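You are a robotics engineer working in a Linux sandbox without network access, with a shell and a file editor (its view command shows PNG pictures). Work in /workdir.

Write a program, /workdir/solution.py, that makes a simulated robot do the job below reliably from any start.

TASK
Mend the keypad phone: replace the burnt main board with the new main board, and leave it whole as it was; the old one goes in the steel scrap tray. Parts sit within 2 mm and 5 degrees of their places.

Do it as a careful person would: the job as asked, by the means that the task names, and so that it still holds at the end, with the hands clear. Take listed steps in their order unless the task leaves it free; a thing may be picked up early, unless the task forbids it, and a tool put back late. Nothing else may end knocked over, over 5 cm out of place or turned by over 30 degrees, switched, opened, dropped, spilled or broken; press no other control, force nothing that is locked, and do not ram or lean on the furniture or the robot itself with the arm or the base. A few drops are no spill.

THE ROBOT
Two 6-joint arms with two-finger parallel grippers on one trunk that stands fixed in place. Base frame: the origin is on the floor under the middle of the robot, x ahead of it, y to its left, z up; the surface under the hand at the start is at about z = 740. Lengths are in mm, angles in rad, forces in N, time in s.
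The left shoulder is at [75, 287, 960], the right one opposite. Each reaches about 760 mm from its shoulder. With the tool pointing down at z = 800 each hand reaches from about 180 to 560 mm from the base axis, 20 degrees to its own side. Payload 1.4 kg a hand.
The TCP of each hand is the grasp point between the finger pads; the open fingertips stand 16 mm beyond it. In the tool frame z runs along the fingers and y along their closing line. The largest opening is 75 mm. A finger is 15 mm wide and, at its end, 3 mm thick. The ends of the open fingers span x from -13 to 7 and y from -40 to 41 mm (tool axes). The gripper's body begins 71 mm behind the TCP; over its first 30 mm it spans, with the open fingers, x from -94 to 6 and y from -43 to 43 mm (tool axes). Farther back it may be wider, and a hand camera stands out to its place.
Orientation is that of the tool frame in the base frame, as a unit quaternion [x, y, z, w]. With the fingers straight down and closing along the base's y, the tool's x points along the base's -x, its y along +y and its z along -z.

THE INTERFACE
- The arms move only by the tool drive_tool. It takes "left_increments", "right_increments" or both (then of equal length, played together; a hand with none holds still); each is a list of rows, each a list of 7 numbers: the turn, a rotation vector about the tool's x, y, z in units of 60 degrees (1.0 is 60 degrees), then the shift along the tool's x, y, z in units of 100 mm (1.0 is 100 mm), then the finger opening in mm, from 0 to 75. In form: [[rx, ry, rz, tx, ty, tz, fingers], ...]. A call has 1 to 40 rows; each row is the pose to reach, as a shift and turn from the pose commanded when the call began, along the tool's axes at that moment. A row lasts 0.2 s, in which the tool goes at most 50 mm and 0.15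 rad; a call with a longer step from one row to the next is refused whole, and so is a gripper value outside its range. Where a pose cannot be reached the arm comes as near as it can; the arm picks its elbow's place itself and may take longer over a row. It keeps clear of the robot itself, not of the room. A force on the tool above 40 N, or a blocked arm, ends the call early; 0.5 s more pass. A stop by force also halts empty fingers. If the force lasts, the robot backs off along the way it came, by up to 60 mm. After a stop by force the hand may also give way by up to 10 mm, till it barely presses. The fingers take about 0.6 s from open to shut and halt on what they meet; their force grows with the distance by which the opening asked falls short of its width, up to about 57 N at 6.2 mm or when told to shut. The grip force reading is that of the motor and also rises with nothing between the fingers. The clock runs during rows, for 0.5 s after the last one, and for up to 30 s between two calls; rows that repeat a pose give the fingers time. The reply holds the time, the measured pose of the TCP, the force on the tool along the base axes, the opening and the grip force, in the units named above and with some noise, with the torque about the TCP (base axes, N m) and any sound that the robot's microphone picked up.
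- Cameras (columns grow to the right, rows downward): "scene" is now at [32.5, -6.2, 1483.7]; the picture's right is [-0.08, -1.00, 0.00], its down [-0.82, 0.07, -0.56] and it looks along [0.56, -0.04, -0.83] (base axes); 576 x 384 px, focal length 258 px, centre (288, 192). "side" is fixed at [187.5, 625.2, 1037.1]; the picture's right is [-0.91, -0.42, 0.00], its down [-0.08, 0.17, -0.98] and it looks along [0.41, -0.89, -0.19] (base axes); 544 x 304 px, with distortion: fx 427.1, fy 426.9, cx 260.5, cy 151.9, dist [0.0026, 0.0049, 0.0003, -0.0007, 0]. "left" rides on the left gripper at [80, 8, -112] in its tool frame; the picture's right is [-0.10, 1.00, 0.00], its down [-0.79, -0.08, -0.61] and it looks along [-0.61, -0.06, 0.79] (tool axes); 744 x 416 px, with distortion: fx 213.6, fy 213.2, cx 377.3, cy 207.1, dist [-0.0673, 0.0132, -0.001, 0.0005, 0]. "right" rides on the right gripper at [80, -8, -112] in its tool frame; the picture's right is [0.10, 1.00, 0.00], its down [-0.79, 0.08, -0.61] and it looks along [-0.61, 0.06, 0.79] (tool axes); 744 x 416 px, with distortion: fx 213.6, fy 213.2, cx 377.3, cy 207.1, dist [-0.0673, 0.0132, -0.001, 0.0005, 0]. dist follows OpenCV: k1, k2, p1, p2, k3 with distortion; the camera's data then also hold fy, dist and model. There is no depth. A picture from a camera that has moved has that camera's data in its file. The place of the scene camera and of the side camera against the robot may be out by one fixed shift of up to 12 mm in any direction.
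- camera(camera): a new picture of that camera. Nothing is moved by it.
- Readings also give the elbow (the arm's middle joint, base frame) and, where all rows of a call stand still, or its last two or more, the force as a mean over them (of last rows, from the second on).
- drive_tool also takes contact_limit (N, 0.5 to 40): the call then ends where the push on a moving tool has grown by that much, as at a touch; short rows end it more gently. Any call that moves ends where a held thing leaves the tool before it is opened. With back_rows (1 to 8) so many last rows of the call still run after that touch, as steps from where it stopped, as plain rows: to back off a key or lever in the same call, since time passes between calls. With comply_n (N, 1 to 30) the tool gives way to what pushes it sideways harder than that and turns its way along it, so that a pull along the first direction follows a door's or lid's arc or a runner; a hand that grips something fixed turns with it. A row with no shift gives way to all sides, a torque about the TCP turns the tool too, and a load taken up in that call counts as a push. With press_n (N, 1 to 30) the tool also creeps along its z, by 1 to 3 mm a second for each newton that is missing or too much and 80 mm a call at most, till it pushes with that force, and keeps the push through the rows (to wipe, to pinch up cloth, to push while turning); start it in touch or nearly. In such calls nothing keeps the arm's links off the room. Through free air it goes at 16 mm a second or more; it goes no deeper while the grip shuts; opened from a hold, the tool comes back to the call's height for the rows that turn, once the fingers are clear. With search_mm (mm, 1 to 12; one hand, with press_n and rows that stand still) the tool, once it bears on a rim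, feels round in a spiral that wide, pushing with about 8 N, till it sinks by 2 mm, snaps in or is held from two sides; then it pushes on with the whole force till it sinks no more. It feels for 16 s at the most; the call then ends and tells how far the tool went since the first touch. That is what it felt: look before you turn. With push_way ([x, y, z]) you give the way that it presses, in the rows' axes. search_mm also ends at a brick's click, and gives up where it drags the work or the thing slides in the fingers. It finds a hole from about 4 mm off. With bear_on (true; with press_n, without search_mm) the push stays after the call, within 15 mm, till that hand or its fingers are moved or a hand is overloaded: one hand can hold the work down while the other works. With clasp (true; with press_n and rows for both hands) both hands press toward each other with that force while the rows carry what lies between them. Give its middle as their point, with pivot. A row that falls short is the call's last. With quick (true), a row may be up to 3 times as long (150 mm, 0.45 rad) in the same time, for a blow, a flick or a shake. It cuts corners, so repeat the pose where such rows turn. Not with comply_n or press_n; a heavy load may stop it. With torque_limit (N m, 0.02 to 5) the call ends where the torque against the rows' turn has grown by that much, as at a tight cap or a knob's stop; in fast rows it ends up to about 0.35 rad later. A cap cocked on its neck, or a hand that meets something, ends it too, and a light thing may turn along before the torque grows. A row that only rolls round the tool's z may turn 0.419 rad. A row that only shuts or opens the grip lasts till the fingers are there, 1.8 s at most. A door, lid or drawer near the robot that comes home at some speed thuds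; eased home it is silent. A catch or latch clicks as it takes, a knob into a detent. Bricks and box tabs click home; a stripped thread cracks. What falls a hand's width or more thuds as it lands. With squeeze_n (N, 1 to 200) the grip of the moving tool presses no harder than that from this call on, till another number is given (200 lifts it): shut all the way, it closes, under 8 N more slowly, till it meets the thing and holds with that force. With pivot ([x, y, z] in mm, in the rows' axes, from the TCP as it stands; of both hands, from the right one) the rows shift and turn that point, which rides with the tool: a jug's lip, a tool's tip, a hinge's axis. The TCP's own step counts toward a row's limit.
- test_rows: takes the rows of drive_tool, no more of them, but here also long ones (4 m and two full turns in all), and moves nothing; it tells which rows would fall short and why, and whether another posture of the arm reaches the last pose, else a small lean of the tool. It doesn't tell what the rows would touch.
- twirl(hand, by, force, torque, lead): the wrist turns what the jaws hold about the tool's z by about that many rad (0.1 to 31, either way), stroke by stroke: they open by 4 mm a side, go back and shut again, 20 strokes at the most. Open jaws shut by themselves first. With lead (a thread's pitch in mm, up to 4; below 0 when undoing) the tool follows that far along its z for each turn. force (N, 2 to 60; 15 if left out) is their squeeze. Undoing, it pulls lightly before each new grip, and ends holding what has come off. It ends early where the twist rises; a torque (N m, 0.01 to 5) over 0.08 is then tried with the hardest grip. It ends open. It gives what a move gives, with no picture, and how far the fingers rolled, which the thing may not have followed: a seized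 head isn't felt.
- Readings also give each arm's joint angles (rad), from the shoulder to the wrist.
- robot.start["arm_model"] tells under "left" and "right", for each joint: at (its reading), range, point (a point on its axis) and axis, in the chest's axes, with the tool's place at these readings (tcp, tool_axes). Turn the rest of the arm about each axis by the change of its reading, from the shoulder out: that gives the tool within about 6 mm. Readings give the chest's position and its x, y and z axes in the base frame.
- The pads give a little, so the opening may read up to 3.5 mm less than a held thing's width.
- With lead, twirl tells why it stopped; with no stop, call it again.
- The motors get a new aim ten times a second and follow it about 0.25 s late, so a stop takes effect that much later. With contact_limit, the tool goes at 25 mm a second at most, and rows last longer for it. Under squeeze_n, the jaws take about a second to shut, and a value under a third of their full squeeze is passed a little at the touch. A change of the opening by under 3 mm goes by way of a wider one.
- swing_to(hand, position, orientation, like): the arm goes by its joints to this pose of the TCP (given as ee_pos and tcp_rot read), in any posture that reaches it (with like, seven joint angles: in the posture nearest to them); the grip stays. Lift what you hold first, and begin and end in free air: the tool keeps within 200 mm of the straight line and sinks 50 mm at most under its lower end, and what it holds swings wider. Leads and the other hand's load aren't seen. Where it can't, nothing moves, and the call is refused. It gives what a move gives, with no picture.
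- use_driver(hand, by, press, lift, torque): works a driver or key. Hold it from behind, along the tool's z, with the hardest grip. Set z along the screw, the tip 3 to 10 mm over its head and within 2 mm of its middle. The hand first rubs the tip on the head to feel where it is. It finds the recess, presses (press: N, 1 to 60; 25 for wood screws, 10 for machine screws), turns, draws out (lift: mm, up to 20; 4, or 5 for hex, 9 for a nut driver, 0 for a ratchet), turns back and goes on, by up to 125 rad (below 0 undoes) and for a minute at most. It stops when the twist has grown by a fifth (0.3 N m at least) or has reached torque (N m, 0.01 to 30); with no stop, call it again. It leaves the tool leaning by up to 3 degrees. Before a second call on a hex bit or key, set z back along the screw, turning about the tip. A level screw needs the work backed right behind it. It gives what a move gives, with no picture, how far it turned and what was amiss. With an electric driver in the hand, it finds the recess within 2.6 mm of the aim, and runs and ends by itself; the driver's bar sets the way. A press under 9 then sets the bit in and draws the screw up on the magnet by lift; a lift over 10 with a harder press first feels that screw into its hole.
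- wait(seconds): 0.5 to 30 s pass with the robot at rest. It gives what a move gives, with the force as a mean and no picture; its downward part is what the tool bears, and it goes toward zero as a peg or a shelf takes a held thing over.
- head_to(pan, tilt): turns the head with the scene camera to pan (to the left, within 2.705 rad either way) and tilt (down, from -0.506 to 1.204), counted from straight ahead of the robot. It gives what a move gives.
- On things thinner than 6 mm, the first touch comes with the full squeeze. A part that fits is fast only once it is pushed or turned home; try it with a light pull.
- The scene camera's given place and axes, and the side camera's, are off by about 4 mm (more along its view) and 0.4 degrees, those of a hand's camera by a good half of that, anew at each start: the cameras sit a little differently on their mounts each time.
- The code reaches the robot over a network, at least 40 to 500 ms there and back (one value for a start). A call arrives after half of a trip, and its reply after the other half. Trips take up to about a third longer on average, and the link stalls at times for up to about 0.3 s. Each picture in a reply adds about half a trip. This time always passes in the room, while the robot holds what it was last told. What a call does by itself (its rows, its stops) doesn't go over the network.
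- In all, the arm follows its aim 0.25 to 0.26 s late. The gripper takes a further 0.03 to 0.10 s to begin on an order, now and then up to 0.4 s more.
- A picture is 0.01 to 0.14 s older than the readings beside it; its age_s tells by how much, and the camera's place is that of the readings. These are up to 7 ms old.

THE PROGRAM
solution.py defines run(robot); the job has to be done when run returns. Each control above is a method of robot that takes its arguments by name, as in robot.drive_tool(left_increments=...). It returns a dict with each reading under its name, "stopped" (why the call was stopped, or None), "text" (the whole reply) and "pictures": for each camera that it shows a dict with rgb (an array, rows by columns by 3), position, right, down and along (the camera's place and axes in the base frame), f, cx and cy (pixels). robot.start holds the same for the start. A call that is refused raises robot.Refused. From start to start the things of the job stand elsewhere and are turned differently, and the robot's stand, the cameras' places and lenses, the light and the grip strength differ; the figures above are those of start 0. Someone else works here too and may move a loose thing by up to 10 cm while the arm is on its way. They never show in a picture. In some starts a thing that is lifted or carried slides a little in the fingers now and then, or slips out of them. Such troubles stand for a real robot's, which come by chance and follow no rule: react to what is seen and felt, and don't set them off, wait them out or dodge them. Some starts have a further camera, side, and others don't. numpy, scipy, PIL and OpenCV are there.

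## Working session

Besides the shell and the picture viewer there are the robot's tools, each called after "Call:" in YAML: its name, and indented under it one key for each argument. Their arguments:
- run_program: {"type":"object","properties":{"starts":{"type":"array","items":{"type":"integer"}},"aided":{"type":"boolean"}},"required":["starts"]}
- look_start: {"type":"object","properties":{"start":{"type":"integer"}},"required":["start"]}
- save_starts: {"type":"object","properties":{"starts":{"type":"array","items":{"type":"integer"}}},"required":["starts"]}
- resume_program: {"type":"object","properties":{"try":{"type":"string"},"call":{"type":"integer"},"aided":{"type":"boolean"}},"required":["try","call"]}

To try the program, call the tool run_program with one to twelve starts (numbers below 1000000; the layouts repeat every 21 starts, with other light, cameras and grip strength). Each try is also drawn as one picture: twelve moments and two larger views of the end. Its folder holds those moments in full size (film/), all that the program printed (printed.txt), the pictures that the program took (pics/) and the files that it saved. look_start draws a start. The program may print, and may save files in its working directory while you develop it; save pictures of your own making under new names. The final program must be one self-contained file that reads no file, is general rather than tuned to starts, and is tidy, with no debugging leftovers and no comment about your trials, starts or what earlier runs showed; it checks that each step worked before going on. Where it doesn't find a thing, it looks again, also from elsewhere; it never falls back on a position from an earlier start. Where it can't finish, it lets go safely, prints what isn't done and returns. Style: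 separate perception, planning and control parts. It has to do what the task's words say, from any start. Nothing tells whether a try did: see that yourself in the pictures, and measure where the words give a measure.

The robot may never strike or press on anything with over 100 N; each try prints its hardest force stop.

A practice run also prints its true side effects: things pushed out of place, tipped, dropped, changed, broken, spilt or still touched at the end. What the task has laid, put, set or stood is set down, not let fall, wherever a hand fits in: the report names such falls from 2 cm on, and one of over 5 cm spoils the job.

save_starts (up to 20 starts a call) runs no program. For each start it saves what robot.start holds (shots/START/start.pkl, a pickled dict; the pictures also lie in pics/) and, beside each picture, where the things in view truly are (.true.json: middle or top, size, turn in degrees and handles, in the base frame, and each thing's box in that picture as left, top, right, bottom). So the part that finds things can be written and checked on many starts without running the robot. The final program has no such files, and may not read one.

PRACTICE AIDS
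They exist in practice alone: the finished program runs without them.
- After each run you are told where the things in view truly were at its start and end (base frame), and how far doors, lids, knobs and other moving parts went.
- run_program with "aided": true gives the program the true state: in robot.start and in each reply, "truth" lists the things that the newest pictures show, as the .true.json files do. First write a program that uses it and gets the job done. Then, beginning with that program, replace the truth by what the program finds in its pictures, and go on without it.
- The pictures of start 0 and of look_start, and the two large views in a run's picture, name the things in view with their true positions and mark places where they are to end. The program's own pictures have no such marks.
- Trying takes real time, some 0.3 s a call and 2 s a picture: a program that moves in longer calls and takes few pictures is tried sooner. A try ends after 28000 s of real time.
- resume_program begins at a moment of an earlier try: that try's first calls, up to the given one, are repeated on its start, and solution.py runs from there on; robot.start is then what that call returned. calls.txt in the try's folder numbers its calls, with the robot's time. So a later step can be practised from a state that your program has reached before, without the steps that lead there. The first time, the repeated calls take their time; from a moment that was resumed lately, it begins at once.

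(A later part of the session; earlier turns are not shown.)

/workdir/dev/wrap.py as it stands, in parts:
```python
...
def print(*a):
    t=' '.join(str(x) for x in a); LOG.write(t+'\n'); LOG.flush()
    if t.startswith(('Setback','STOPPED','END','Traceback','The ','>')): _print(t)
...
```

```bash
cd /workdir && cat dev/wrap.py dev/drop.py dev/b.sh dev/summ.py; ls runs | tail -30
```

```text
# ---------------- DEV WRAPPER ----------------
import pickle,time,os,sys,traceback
np.set_printoptions(precision=2,suppress=True,linewidth=200)
def pk(x): return np.array2string(np.asarray(x,float),precision=1,floatmode='fixed',separator=' ').replace('  ',' ').replace('  ',' ')
_print=print; LOG=open('log.txt','w')
def print(*a):
    t=' '.join(str(x) for x in a); LOG.write(t+'\n'); LOG.flush()
    if t.startswith(('Setback','STOPPED','END','Traceback','The ','>')): _print(t)
NAMES={'back cover':'red back cover','battery':'blue phone battery','middle frame':'grey middle frame','burnt board':'burnt main board','new board':'new main board','scrap tray':'steel scrap tray'}
class Proxy:
    def __init__(s,robot,n=0): s._r=robot; s.start=robot.start; s.Refused=robot.Refused; s.n=n; s.clock=0; s.npic=0; s.truth={}
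    def __getattr__(s,k):
        if k.startswith('_'): raise AttributeError(k)
        def call(**kw):
            r=getattr(s._r,k)(**kw); s.n+=1; s.clock=r.get('clock',s.clock)
            if k=='camera':
                d=dict(r['pictures'][kw['camera']]); d['rgb']=cv2.imencode('.png',d['rgb'])[1]; PICS[s.n]=d
            if k=='camera': s.npic+=1; s.last=r; s.truth={t['name']:t for t in r.get('truth') or []}
            ex=[l[:150] for l in r['text'].split('\n') if k!='camera' and ('out of reach' in l or not l.startswith(('left','right','clock','chest','head')))]
            if ex: print('   #%d t%.0f'%(s.n,s.clock),ex)
            return r
        return call
FITS=[]; CUR={}; PICS={}
def _shape_name(sh): return next((k for k,v in globals().items() if isinstance(v,Shape) and (v is sh or v.edges is sh)),'JIG')
_follow=follow
def follow(picture,shape,guess,near,far,solids=()):
    m=_follow(picture,shape,guess,near,far,solids); CUR.setdefault('f',[]).append('%s %.2f j%.1f/%.1f'%(_shape_name(shape)[:3],m.score,*gap(guess,m.pose)))
    FITS.append(dict(call=picture.call,side=picture.side,width=picture.width,mount=picture.mount,shape=_shape_name(shape),edges=shape.data if _shape_name(shape)=='JIG' else None,guess=guess,near=near,far=far,solids=solids,pose=m.pose,score=m.score,where=sys._getframe(3).f_code.co_name)); return m
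_search=search
def search(picture,camera,shape,middle,*a):
    ms=_search(picture,camera,shape,middle,*a); print('    search',_shape_name(shape),' | '.join('%.2f %s %d t%.0f'%(m.score,(camera@m.pose)[:3,3].round(),yaw_of(camera@m.pose),tilt_of(camera@m.pose)) for m in ms[:3])); return ms
_look=Hand.look
def look(self):
    p=_look(self); p.call=self.robot.n; p.side=self.side; p.width=self.width; p.mount=self.mount; return p
Hand.look=look
_observe=Repair.observe
def observe(self,hand,thing=None,*a,**k):
    CUR['f']=[]
    try: return _observe(self,hand,thing,*a,**k)
    finally:
        part=hand.load or thing; s=''
        if part is not None and part.pose is not None:
            if isinstance(part,Part) and gap(part.pose,self.phone)[0]<45: s='seat'+pk(twist_of(inverse(self.phone)@part.pose))
            else: s='at'+pk(part.pose[:3,3])+' y%.0f t%.1f'%(yaw_of(part.pose),tilt_of(part.pose))
            if isinstance(part,Part): s+=' tips'+pk(np.r_[apply(inverse(part.pose)@hand.tool,FINGERTIP)[:2],apply(inverse(part.pose)@hand.tool,[FINGERTIP+(0,k*part.width/2,0) for k in(-1,1)])[:,2]])
            t=self.robot.truth.get(NAMES[part.name])
            if t: s+=' T%s %d/%d'%([int(v) for v in t['centre']],t['yaw'],t['tilt'])
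        print('  #%d %s %s'%(self.robot.n,sys._getframe(1).f_code.co_name[:7],' '.join(CUR['f'])),s)
Repair.observe=observe
_choose=choose_grip
def choose_grip(arms,part,*a):
    r=_choose(arms,part,*a); print('    grip',part.name,r[0],'lean %.0f ease %.2f'%(180-tilt_of(r[1]),r[2])); return r
SET=[]
_drive=Hand.drive
def drive(self,path):
    f=sys._getframe(1)
    try: _drive(self,path)
    finally: SET.append((self.robot.n,f.f_code.co_name,f.f_back.f_code.co_name,self.side,path[-1],self.reading,self.trim.copy(),self.angles,self.width,self.squeeze))
Hand.drive=drive
def snapshot(rep,k):
    robot=rep.robot; h=rep.hands['left']; r=h.resting; h.drive([h.command]); h.resting=r
    rep.robot=None
    for h in rep.hands.values(): h.robot=None
    S={'rep':{a:v for a,v in vars(rep).items() if a not in('hand','hands','arms','parts','cover','battery','frame','burnt','new','tray','stack')},'hands':{s:{a:(vars(v) if a=='arm' else v and v.name if a=='load' else v) for a,v in vars(h).items()} for s,h in rep.hands.items()},
       'things':{t.name:(t.pose,t.snapped) for t in (*rep.parts,rep.tray)},'side':rep.hand.side,'n':robot.n}
    pickle.dump(S,open(f'state{k}.pkl','wb')); print(f'STATE {k} at call {robot.n} t {robot.clock} pics {robot.npic}')
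    rep.robot=robot
    for h in rep.hands.values(): h.robot=robot
def revive(robot,run,k):
    S=pickle.load(open(f'/workdir/runs/{run}/state{k}.pkl','rb')); robot.n=S['n']; real=robot.start
    robot.start=pickle.load(open('/workdir/shots/0/start.pkl','rb')); rep=Repair(robot); robot.start=real; vars(rep).update(S['rep']); rep.robot=robot
    by={t.name:t for t in (*rep.parts,rep.tray)}
    for n,(p,seat) in S['things'].items():
        by[n].pose=p; by[n].snapped=bool(seat)
    rep.hand=rep.hands[S.get('side','left')]
    for s,h in rep.hands.items():
        d=dict(S['hands'][s]); vars(h.arm).update(d.pop('arm')); d['load']=by.get(d['load']); vars(h).update(d); h.robot=robot; h.note(real)
    return rep
RESUME=None; STOP=99; EXPERIMENT=None; SNAP=True
def run(robot):
    robot=Proxy(robot); t0=time.time(); c0=time.process_time()
    rep=revive(robot,*RESUME) if RESUME else Repair(robot); steps=rep.steps()
    try:
        for k,(words,action,arguments) in enumerate(steps):
            if RESUME and k<RESUME[1]: continue
            if k>=STOP: break
            try: action(*arguments)
            except (Setback,Stuck,robot.Refused) as trouble: print('STOPPED',repr(trouble)); break
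            print('Done:',words)
            if SNAP: snapshot(rep,k+1)
        if EXPERIMENT: EXPERIMENT(rep)
        else: rep.withdraw()
    except Exception: print(traceback.format_exc())
    finally:
        pickle.dump((FITS,SET),open('fits.pkl','wb')); pickle.dump(PICS,open('allpics.pkl','wb')); print('END t',robot.clock,'calls',robot.n,'pics',robot.npic,'real %.0f cpu %.0f'%(time.time()-t0,time.process_time()-c0))
# injected drops (dev only): DROPS = probability per transfer
_drive2=Hand.drive; PLAN={}
_rng=None
_transfer=Repair.transfer
def transfer(self,part,put):
    global _rng
    if _rng is None: _rng=np.random.default_rng(int(abs(self.phone[0,3]*1000))+SEED)
    PLAN.clear()
    if _rng.random()<DROPS: PLAN.update(kind=_rng.choice(KINDS),share=_rng.uniform(0.1,0.9))
    return _transfer(self,part,put)
Repair.transfer=transfer
def drive(self,path):
    if self.load and PLAN:
        f=sys._getframe(2).f_code.co_name; far=gap(self.command,path[-1])[0]
        if f=='lift'==PLAN['kind'] or (PLAN['kind']=='carry' and f=='travel' and far>60) or f=='line_up'==PLAN['kind']:
            s=PLAN['share']; PLAN.clear(); name=self.load.name
            if f=='travel':
                end=max(path,key=lambda p:np.linalg.norm((p-self.command)[:2,3])+p[2,3]*.01); mid=between(self.command,end,s); n=int(far*s/25)+1
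                first=[between(self.command,mid,(k+1)/n) for k in range(n)]
            else: first=path[:max(int(len(path)*(0.5+s/2)),1)] if f=='lift' else [self.command]
            _drive2(self,first)
            print('> drop',name,f,'%.2f'%s,pk(self.load.pose[:3,3]))
            self.robot.drive_tool(**{self.side+'_increments':[[0,0,0,0,0,0,min(self.load.width+10,75)]]*2})
            _drive2(self,[self.command]*2); return
    _drive2(self,path)
Hand.drive=drive
SEED=0; DROPS=0.5; KINDS=['carry','carry','carry','lift','line_up']
#!/bin/sh
# dev build: b.sh [extra python appended]
cd /workdir; cat src/[a-e]_*.py dev/wrap.py > solution.py; for x in "$@"; do if [ -f "$x" ]; then cat "$x" >> solution.py; else echo "$x" >> solution.py; fi; done; python3 -m py_compile solution.py
import sys,re,glob,numpy as np
for pat in sys.argv[1:]:
  for d in sorted(glob.glob(f'/workdir/runs/{pat}_start*'),key=lambda s:int(s.split('start')[1])):
    L=open(d+'/log.txt').read().split('\n'); mn={}; steps=[]; cur=dict(p=0,l=0,i=0); jump=0; grips=[]; slide=[]; last=None
    for l in L:
        for n,s,a,b in re.findall(r'(JIG|COV|BAT|FRA|BOA|TRA) (\d\.\d\d) j([\d.]+)/([\d.]+)',l):
            mn[n]=min(mn.get(n,1),float(s))
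        m=re.match(r'  #\d+ (\w+) (\w+) [\d.]+ j([\d.]+)/([\d.]+)',l)
        if m:
            k={'pick':'p','line_up':'l','install':'i'}.get(m[1])
            if k: cur[k]+=1
            if m[1] in('lift','line_up','install','scrap') and m[2]!='JIG' and (float(m[3])>2.6 or float(m[4])>2): slide.append(l.split()[0]+m[2]+m[3]+'/'+m[4])
        m=re.match(r'    grip .* (left|right) lean (\d+)',l)
        if m: grips.append(m[1][0]+m[2])
        if l.startswith('Done'):
            steps.append('%d'%cur['p']+('/%d/%d'%(cur['l'],cur['i']-2) if cur['l'] else '')); cur=dict(p=0,l=0,i=0)
    print(d.split('/')[-1],' '.join(steps[1:]),'|',' '.join('%s%.2f'%(k[:2],v) for k,v in sorted(mn.items())),'|',''.join(grips[1:]),' '.join(slide))
020_start0
020_start12
020_start15
020_start3
021_start5
022_start0
022_start1
022_start12
023_start2
023_start3
023_start4
023_start8
024_start10
024_start11
024_start13
024_start14
024_start15
024_start16
024_start17
024_start18
024_start2
024_start6
024_start7
024_start9
025_start0
025_start10
025_start15
025_start19
025_start2
025_start5
```

```bash
cd /workdir && for s in 0 10 19; do echo == $s; cat runs/025_start$s/printed.txt | cut -c1-200 | head -50; done
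```

```text
== 0
> drop middle frame travel 0.74 [ 433.6 -203.5 794.0]
Setback: the middle frame left the fingers.
> drop new board lift 0.50 [573.3 148.5 765.1]
Setback: the new board left the fingers.
> drop back cover travel 0.58 [473.0 -82.1 799.4]
Setback: the back cover left the fingers.
STOPPED Stuck('the back cover is not to be found')
END t 461.2 calls 223 pics 71 real 805 cpu 77
== 10
> drop battery travel 0.66 [442.7 -24.3 791.0]
Setback: the battery left the fingers.
> drop middle frame travel 0.65 [437.7 161.0 793.8]
Setback: the middle frame left the fingers.
Setback: the fingers do not settle round the middle frame.
Setback: the fingers do not settle round the middle frame.
Setback: the fingers do not settle round the middle frame.
Setback: the fingers do not settle round the middle frame.
Setback: the fingers do not settle round the middle frame.
Setback: the fingers do not settle round the middle frame.
Setback: the fingers do not settle round the middle frame.
Setback: the fingers do not settle round the middle frame.
Setback: the fingers do not settle round the middle frame.
STOPPED Stuck('the middle frame could not be handled')
END t 1365.3 calls 476 pics 109 real 1681 cpu 92
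== 19
> drop burnt board travel 0.14 [522.6 36.4 798.4]
Setback: the burnt board left the fingers.
> drop new board travel 0.46 [502.5 162.3 798.8]
Setback: the new board left the fingers.
> drop battery travel 0.62 [481.1 15.6 800.4]
Setback: the battery left the fingers.
Setback: the left hand cannot reach so far.
Setback: the left hand cannot reach so far.
Setback: the left hand cannot reach so far.
Setback: the left hand cannot reach so far.
Setback: the left hand cannot reach so far.
Setback: the left hand cannot reach so far.
Setback: the left hand cannot reach so far.
Setback: the left hand cannot reach so far.
Setback: the left hand cannot reach so far.
STOPPED Stuck('the battery could not be handled')
END t 998.4 calls 410 pics 151 real 1475 cpu 205
```

```bash
cd /workdir && ls runs/025_start0 runs/025_start0/film | head -40; grep -n "drop back cover" -A40 runs/025_start0/log.txt | cut -c1-220
```

```text
runs/025_start0:
allpics.pkl
calls.txt
film
film.png
fits.pkl
log.txt
pics
printed.txt
solution.py
state1.pkl
state2.pkl
state3.pkl
state4.pkl
state5.pkl
state6.pkl
state7.pkl
state8.pkl

runs/025_start0/film:
00_0s.png
01_18s.png
02_46s.png
03_72s.png
04_97s.png
05_126s.png
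06_158s.png
07_198s.png
08_253s.png
09_318s.png
10_400s.png
11_461s.png
98:> drop back cover travel 0.58 [473.0 -82.1 799.4]
99-Setback: the back cover left the fingers.
100-    search JIG 0.86 [523. -83. 770.] 91 t1 | 0.86 [523. -83. 770.] -88 t1 | 0.38 [500. -84. 762.] 91 t1
101-    search COVER 0.62 [420. -86. 740.] -87 t0 | 0.57 [420. -86. 740.] 92 t0 | 0.42 [420. -97. 741.] 92 t1
102-    search COVER 0.33 [418. -87. 773.] -87 t3 | 0.30 [418. -87. 772.] 92 t3 | 0.29 [ 418. -106.  773.] -87 t2
103-    search COVER 0.50 [539. 344. 742.] -91 t0 | 0.47 [538. 344. 743.] 88 t0 | 0.44 [419. -86. 742.] 91 t0
104-    search COVER 0.59 [539. 330. 750.] -89 t4 | 0.51 [541. 315. 748.] -87 t5 | 0.46 [539. 330. 751.] 90 t4
105-    search COVER 0.53 [525. 324. 772.] 91 t1 | 0.53 [526. 325. 774.] -88 t3 | 0.46 [563. 289. 769.] 1 t1
106-    search COVER 0.56 [539. 330. 750.] -89 t4 | 0.52 [541. 315. 748.] -87 t5 | 0.47 [539. 330. 751.] 90 t4
107-    search COVER 0.52 [525. 325. 773.] 91 t0 | 0.52 [526. 324. 774.] -87 t3 | 0.47 [563. 289. 768.] 0 t0
108-    search COVER 0.68 [419. -84. 741.] -87 t2 | 0.59 [419. -84. 741.] 92 t2 | 0.38 [ 420. -100.  741.] -87 t1
109-    search COVER 0.28 [429. -92. 770.] -88 t1 | 0.22 [429. -92. 770.] 92 t4 | 0.22 [ 429. -114.  771.] -88 t2
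110-    search COVER 0.64 [419. -86. 741.] 92 t0 | 0.63 [419. -86. 741.] -87 t0 | 0.49 [417. -95. 745.] 92 t3
111-    search COVER 0.48 [410. -90. 758.] 93 t11 | 0.48 [414. -89. 751.] -87 t6 | 0.48 [413. -83. 751.] 91 t7
112-    search COVER 0.41 [442. 324. 741.] -91 t1 | 0.36 [441. 311. 743.] -88 t1 | 0.27 [440. 299. 743.] -87 t2
113-    search COVER 0.51 [508. 307. 774.] -88 t2 | 0.49 [509. 308. 773.] 91 t1 | 0.39 [511. 317. 771.] -92 t3
114-    search COVER 0.70 [545. 321. 745.] -89 t3 | 0.44 [620. 291. 744.] 1 t2 | 0.38 [580. 289. 745.] -179 t2
115-    search COVER 0.54 [554. 265. 775.] -3 t6 | 0.49 [608. 303. 771.] -88 t0 | 0.44 [583. 270. 769.] 2 t2
116-    search COVER 0.65 [422. -86. 742.] -87 t1 | 0.61 [422. -86. 742.] 92 t1 | 0.45 [417. -75. 748.] -88 t2
117-    search COVER 0.56 [405. -79. 762.] -89 t7 | 0.49 [408. -90. 759.] -87 t6 | 0.48 [406. -90. 762.] 92 t7
118-    search COVER 0.57 [442. -88. 744.] 91 t1 | 0.51 [442. -96. 746.] 91 t1 | 0.33 [444. -87. 738.] -89 t3
119-    search COVER 0.61 [433. -95. 769.] 91 t2 | 0.34 [433. -96. 770.] -88 t2 | 0.23 [471. -84. 776.] -87 t3
120-    search COVER 0.58 [416. -85. 741.] -89 t3 | 0.55 [416. -85. 741.] 90 t3 | 0.47 [ 415. -103.  743.] 93 t2
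121-    search COVER 0.44 [401. -97. 769.] -88 t3 | 0.42 [ 403. -118.  758.] 94 t7 | 0.42 [399. -97. 772.] 93 t4
122-    search COVER 0.31 [437. -91. 745.] 89 t6 | 0.29 [ 511. -268.  745.] 91 t5 | 0.25 [ 510. -246.  747.] 91 t5
123-    search COVER 0.29 [ 429. -118.  770.] 90 t1 | 0.27 [ 430. -128.  769.] -88 t2 | 0.26 [ 434. -104.  756.] 90 t1
124-STOPPED Stuck('the back cover is not to be found')
125-END t 461.2 calls 223 pics 71 real 805 cpu 77
```

```bash
cd /workdir && grep -n "drop middle" -A32 runs/025_start10/log.txt | cut -c1-220; echo; grep -n "drop battery" -A24 runs/025_start19/log.txt | cut -c1-220
```

```text
38:> drop middle frame travel 0.65 [437.7 161.0 793.8]
39-Setback: the middle frame left the fingers.
40-    search JIG 0.85 [513.  61. 770.] -91 t0 | 0.85 [513.  61. 770.] 88 t0 | 0.43 [537.  60. 769.] -91 t1
41-    search FRAME 0.74 [439. 157. 745.] -88 t11 | 0.47 [443. 158. 749.] 90 t4 | 0.45 [441. 133. 743.] 96 t2
42-    search FRAME 0.53 [560. 271. 766.] 112 t4 | 0.53 [562. 272. 765.] -67 t4 | 0.46 [509.  80. 770.] -90 t2
43-    grip middle frame left lean 15 ease 0.95
44-  #83 inspect FRA 0.83 j2.2/0.6 at[437.5 155.9 744.4] y-89 t11.2 tips[-4.1 -4.0 38.5 39.4] T[431, 158, 750] -88/12
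45-  #88 pick FRA 0.83 j0.4/0.4 at[437.7 156.2 744.3] y-89 t11.6 tips[-2.5 -0.5 2.6 3.1] T[431, 158, 750] -88/12
46-  #93 pick FRA 0.85 j0.6/0.2 at[437.7 156.8 744.1] y-89 t11.8 tips[-2.5 0.2 2.7 3.2] T[431, 158, 750] -88/12
47-  #98 pick FRA 0.86 j0.4/0.2 at[437.8 156.6 743.8] y-89 t11.8 tips[-3.3 -0.8 3.1 3.2] T[431, 158, 750] -88/12
48-  #103 pick FRA 0.86 j0.9/0.1 at[438.5 157.2 743.7] y-89 t11.8 tips[-3.1 -1.0 3.1 3.2] T[431, 158, 750] -88/12
49-  #108 pick FRA 0.84 j0.7/0.1 at[437.9 157.1 744.1] y-89 t11.9 tips[-3.1 -0.0 3.5 3.4] T[431, 158, 750] -88/12
50-  #113 pick FRA 0.86 j0.0/0.2 at[437.9 157.1 744.1] y-89 t12.0 tips[-2.5 0.9 2.9 3.5] T[431, 158, 750] -88/12
51-  #118 pick FRA 0.85 j0.7/0.1 at[437.6 156.4 744.0] y-89 t11.9 tips[-4.1 0.3 2.9 3.4] T[431, 158, 750] -88/12
52-Setback: the fingers do not settle round the middle frame.
53-    search JIG 0.86 [514.  62. 771.] -91 t0 | 0.86 [514.  62. 771.] 88 t0 | 0.41 [538.  61. 770.] 88 t1
54-    search FRAME 0.74 [438. 158. 744.] -88 t11 | 0.46 [443. 158. 748.] 90 t4 | 0.45 [440. 133. 742.] 96 t2
55-    search FRAME 0.56 [554. 269. 770.] -68 t2 | 0.48 [508.  80. 770.] -89 t3 | 0.45 [426. 162. 759.] -84 t7
56-    grip middle frame left lean 15 ease 0.95
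57-  #128 inspect FRA 0.83 j0.9/0.7 at[438.5 156.7 744.1] y-89 t11.9 tips[-3.8 -5.7 38.3 39.0] T[431, 158, 750] -88/12
58-  #133 pick FRA 0.83 j0.5/0.4 at[438.6 157.1 744.0] y-89 t12.2 tips[-2.6 -0.7 2.5 3.1] T[431, 158, 750] -88/12
59-  #138 pick FRA 0.83 j1.0/0.2 at[439.3 157.8 743.6] y-89 t12.3 tips[-2.8 -0.2 3.1 3.3] T[431, 158, 750] -88/12
60-  #143 pick FRA 0.84 j0.5/0.0 at[439.0 157.5 743.5] y-89 t12.3 tips[-3.2 -0.2 3.2 3.4] T[431, 158, 750] -88/12
61-  #148 pick FRA 0.86 j0.4/0.2 at[438.7 157.3 743.6] y-89 t12.4 tips[-3.2 0.6 2.6 3.4] T[431, 158, 750] -88/12
62-  #153 pick FRA 0.85 j0.4/0.2 at[439.0 157.1 743.8] y-89 t12.3 tips[-3.8 -0.5 3.1 3.3] T[431, 158, 750] -88/12
63-  #158 pick FRA 0.83 j0.6/0.2 at[438.4 157.0 743.9] y-89 t12.4 tips[-2.7 -0.2 2.9 3.3] T[431, 158, 750] -88/12
64-  #163 pick FRA 0.84 j0.5/0.1 at[438.9 156.9 743.8] y-89 t12.4 tips[-2.9 -2.2 3.0 3.0] T[431, 158, 750] -88/12
65-Setback: the fingers do not settle round the middle frame.
66-    search JIG 0.85 [514.  62. 770.] 88 t0 | 0.85 [514.  62. 770.] -91 t0 | 0.42 [538.  62. 771.] 88 t1
67-    search FRAME 0.77 [438. 158. 744.] -88 t11 | 0.46 [443. 158. 748.] 90 t4 | 0.44 [440. 133. 742.] 96 t2
68-    search FRAME 0.60 [557. 270. 768.] -67 t2 | 0.52 [558. 271. 766.] 113 t3 | 0.51 [421. 161. 759.] -85 t7
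69-    grip middle frame left lean 15 ease 0.95
70-  #173 inspect FRA 0.81 j1.3/0.6 at[438.4 156.4 744.3] y-89 t11.7 tips[-4.1 -4.9 37.1 38.0] T[431, 158, 750] -88/12

89:> drop battery travel 0.62 [481.1 15.6 800.4]
90-Setback: the battery left the fingers.
91-    search JIG 0.85 [524.  66. 769.] -89 t0 | 0.85 [524.  66. 769.] 90 t0 | 0.71 [527.  58. 762.] -87 t4
92-    search BATTERY 0.58 [376.   5. 746.] 89 t1 | 0.57 [377.  29. 745.] -90 t1 | 0.40 [525. -92. 738.] -94 t5
93-    search BATTERY 0.58 [376.   7. 748.] 90 t2 | 0.57 [376.   7. 748.] 89 t2 | 0.57 [376.  31. 749.] -89 t2
94-    search BATTERY 0.58 [375.  29. 738.] -91 t0 | 0.56 [375.   5. 738.] 88 t0 | 0.33 [487. 393. 739.] -3 t0
95-    search BATTERY 0.57 [384.   7. 742.] 88 t2 | 0.57 [383.  32. 743.] -90 t1 | 0.19 [393.   7. 742.] 106 t2
96-    search BATTERY 0.45 [369.  16. 763.] 92 t9 | 0.44 [366.  40. 767.] -87 t10 | 0.19 [369.  41. 766.] -104 t4
97-    search BATTERY 0.56 [383.  10. 744.] 89 t1 | 0.56 [383.  34. 745.] -90 t1 | 0.18 [394.  10. 742.] 107 t1
98-    search BATTERY 0.47 [371.  14. 760.] 92 t8 | 0.44 [366.  38. 767.] -90 t9 | 0.31 [369.  31. 764.] 92 t7
99-    search BATTERY 0.58 [377.   9. 749.] 89 t3 | 0.57 [377.  33. 750.] -90 t2 | 0.41 [384.  10. 738.] 179 t1
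100-    search BATTERY 0.58 [376.   9. 751.] 90 t4 | 0.57 [376.  33. 751.] -90 t5 | 0.56 [376.   8. 752.] 88 t5
101-    search BATTERY 0.58 [377.   2. 745.] 89 t1 | 0.57 [377.  26. 745.] -90 t1 | 0.40 [ 527. -114.  737.] -94 t3
102-    search BATTERY 0.48 [378.  34. 757.] -90 t5 | 0.44 [379.  17. 766.] 89 t9 | 0.30 [486. -63. 772.] -93 t2
103-    search BATTERY 0.29 [451.  79. 742.] -85 t2 | 0.28 [409. 107. 734.] -178 t0 | 0.27 [451.  92. 743.] -88 t1
104-    search BATTERY 0.40 [425.  74. 772.] 85 t3 | 0.31 [423. 105. 773.] -85 t3 | 0.28 [423.  97. 773.] 85 t3
105-    search BATTERY 0.32 [511. 105. 739.] -179 t1 | 0.20 [493. 131. 734.] -93 t3 | 0.14 [491. 116. 741.] -93 t1
106-    search BATTERY 0.30 [501. 120. 767.] -178 t3 | 0.28 [476. 161. 768.] 0 t1 | 0.24 [481. 145. 768.] -92 t1
107-    search BATTERY 0.56 [383.  10. 745.] 88 t1 | 0.56 [383.  34. 745.] -90 t1 | 0.17 [394.   9. 741.] 105 t2
108-    search BATTERY 0.46 [372.  14. 761.] 91 t8 | 0.44 [370.  38. 763.] -88 t8 | 0.30 [371.  31. 762.] 93 t7
109-    search BATTERY 0.44 [525. -93. 740.] -88 t3 | 0.38 [ 525. -109.  739.] -89 t1 | 0.37 [ 527. -117.  739.] 91 t2
110-    search BATTERY 0.39 [ 486. -131.  773.] -87 t5 | 0.29 [ 486. -115.  772.] -93 t4 | 0.28 [484. -71. 773.] -94 t4
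111-   #201 t478 ['left hand out of reach, approached as far as the arm can: row 10 (row 10: the arm would meet the other arm; short by 11.0 mm and 0.0 rad)']
112-Setback: the left hand cannot reach so far.
113-    search JIG 0.85 [522.  63. 770.] -89 t0 | 0.85 [522.  63. 770.] 90 t0 | 0.74 [526.  55. 762.] -87 t5
```

```bash
cd /workdir && python3 - <<'E'
import pickle,cv2,numpy as np
def pic(run,call):
    P=pickle.load(open(f'runs/{run}/allpics.pkl','rb')); ks=sorted(P); k=min(ks,key=lambda k:abs(k-call)); return k,cv2.imdecode(P[k]['rgb'],1)
import sys
for run in ('025_start0','025_start19','025_start10'):
    P=pickle.load(open(f'runs/{run}/allpics.pkl','rb')); print(run,sorted(P)[-40:] if run!='025_start19' else [k for k in sorted(P) if 150<k<205])
E
grep -n "#1[5-7][0-9]" runs/025_start19/log.txt | cut -c1-100 | tail -5; grep -n "#1[5-9][0-9]" runs/025_start0/log.txt | cut -c1-100 | tail -5
```

```text
025_start0 [115, 118, 121, 123, 127, 132, 134, 137, 140, 142, 144, 147, 150, 152, 154, 158, 161, 163, 166, 169, 171, 173, 175, 179, 182, 184, 187, 197, 199, 201, 203, 205, 208, 210, 212, 214, 216, 218, 220, 222]
025_start19 [153, 155, 157, 161, 164, 168, 171, 180, 182, 184, 186, 188, 190, 192, 194, 196, 198, 200]
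025_start10 [302, 304, 306, 311, 314, 319, 324, 329, 334, 339, 345, 347, 349, 354, 359, 364, 369, 374, 379, 384, 390, 392, 394, 399, 404, 409, 414, 419, 424, 429, 435, 437, 439, 444, 449, 454, 459, 464, 469, 474]
81:  #157 install FRA 0.69 j0.2/0.6 JIG 0.69 j1.5/0.3 seat[ 0.0 0.1 -0.1 0.5 0.0 -0.3] tips[-3.5 -0.
82:  #161 install JIG 0.74 j0.9/0.2 FRA 0.66 j0.1/0.5 seat[0.0 0.0 0.0 0.0 0.0 0.0] tips[-4.6 -2.7 2
86:  #164 inspect BAT 1.00 j0.7/0.5 at[415.1 -66.8 734.5] y-89 t0.9 tips[11.0 -2.4 43.0 42.9] T[397,
87:  #168 pick BAT 1.00 j2.4/0.6 at[413.3 -68.0 735.7] y-89 t1.4 tips[8.1 1.4 4.6 4.4] T[397, -83, 7
88:  #171 lift BAT 0.99 j2.3/0.1 at[413.3 -65.5 756.1] y-89 t1.6 tips[ 8.1 -0.1 4.8 4.7] T[396, -81,
90:  #175 install BAT 1.00 j0.3/0.2 JIG 0.91 j0.9/0.2 seat[ 0.5 0.3 0.4 -0.3 -0.3 -0.0] tips[14.8 -0
91:  #179 install JIG 0.94 j1.0/0.2 BAT 1.00 j0.4/0.1 seat[ 0.7 -0.0 0.6 -0.2 -0.4 0.0] tips[15.2 -1
95:  #182 inspect COV 0.98 j0.5/0.8 at[404.4 -81.8 739.8] y-89 t0.5 tips[ 2.9 1.0 41.0 40.6] T[390, 
96:  #184 pick COV 0.91 j0.3/0.3 at[404.7 -81.8 739.9] y-89 t0.2 tips[ 3.0 -0.1 1.6 1.5] T[390, -86,
97:  #187 lift COV 0.96 j0.7/0.1 at[401.2 -83.4 763.9] y-89 t0.6 tips[ 3.1 -0.1 1.2 1.3] T[387, -87,
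```

```bash
cd /workdir && python3 - <<'E'
import pickle,cv2,numpy as np
def pic(run,call):
    P=pickle.load(open(f'runs/{run}/allpics.pkl','rb')); return cv2.imdecode(P[call]['rgb'],1)
ims=[pic('025_start0',199),pic('025_start0',208),pic('025_start19',182),pic('025_start19',186),pic('025_start10',302),pic('025_start10',314)]
ims=[cv2.resize(i,(744,416)) for i in ims]
m=np.vstack([np.hstack(ims[k:k+2]) for k in (0,2,4)])
cv2.imwrite('tmp/m.png',m[...,::-1])
E
```

```text
(no output)
```

View /workdir/tmp/m.png

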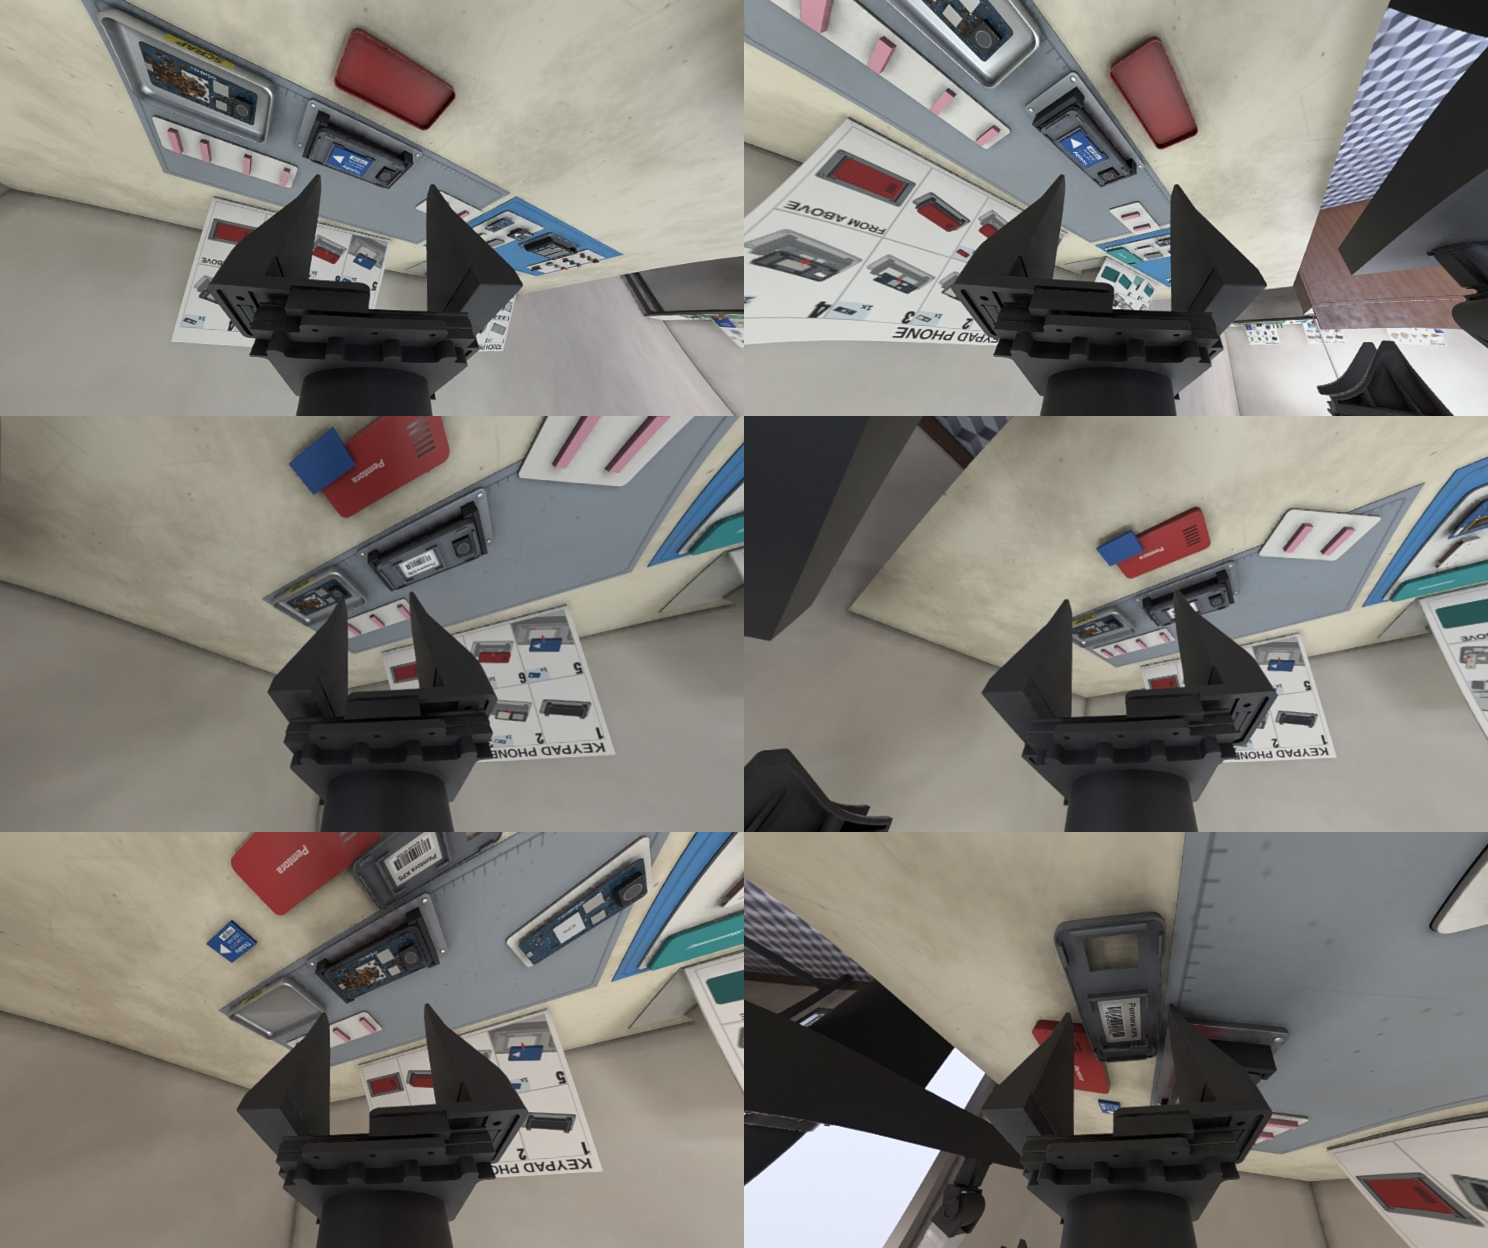

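```bash
cd /workdir && cat src/[a-e]_*.py > solution.py && python3 -m py_compile solution.py && cp -r src src_v2
```

```text
(no output)
```

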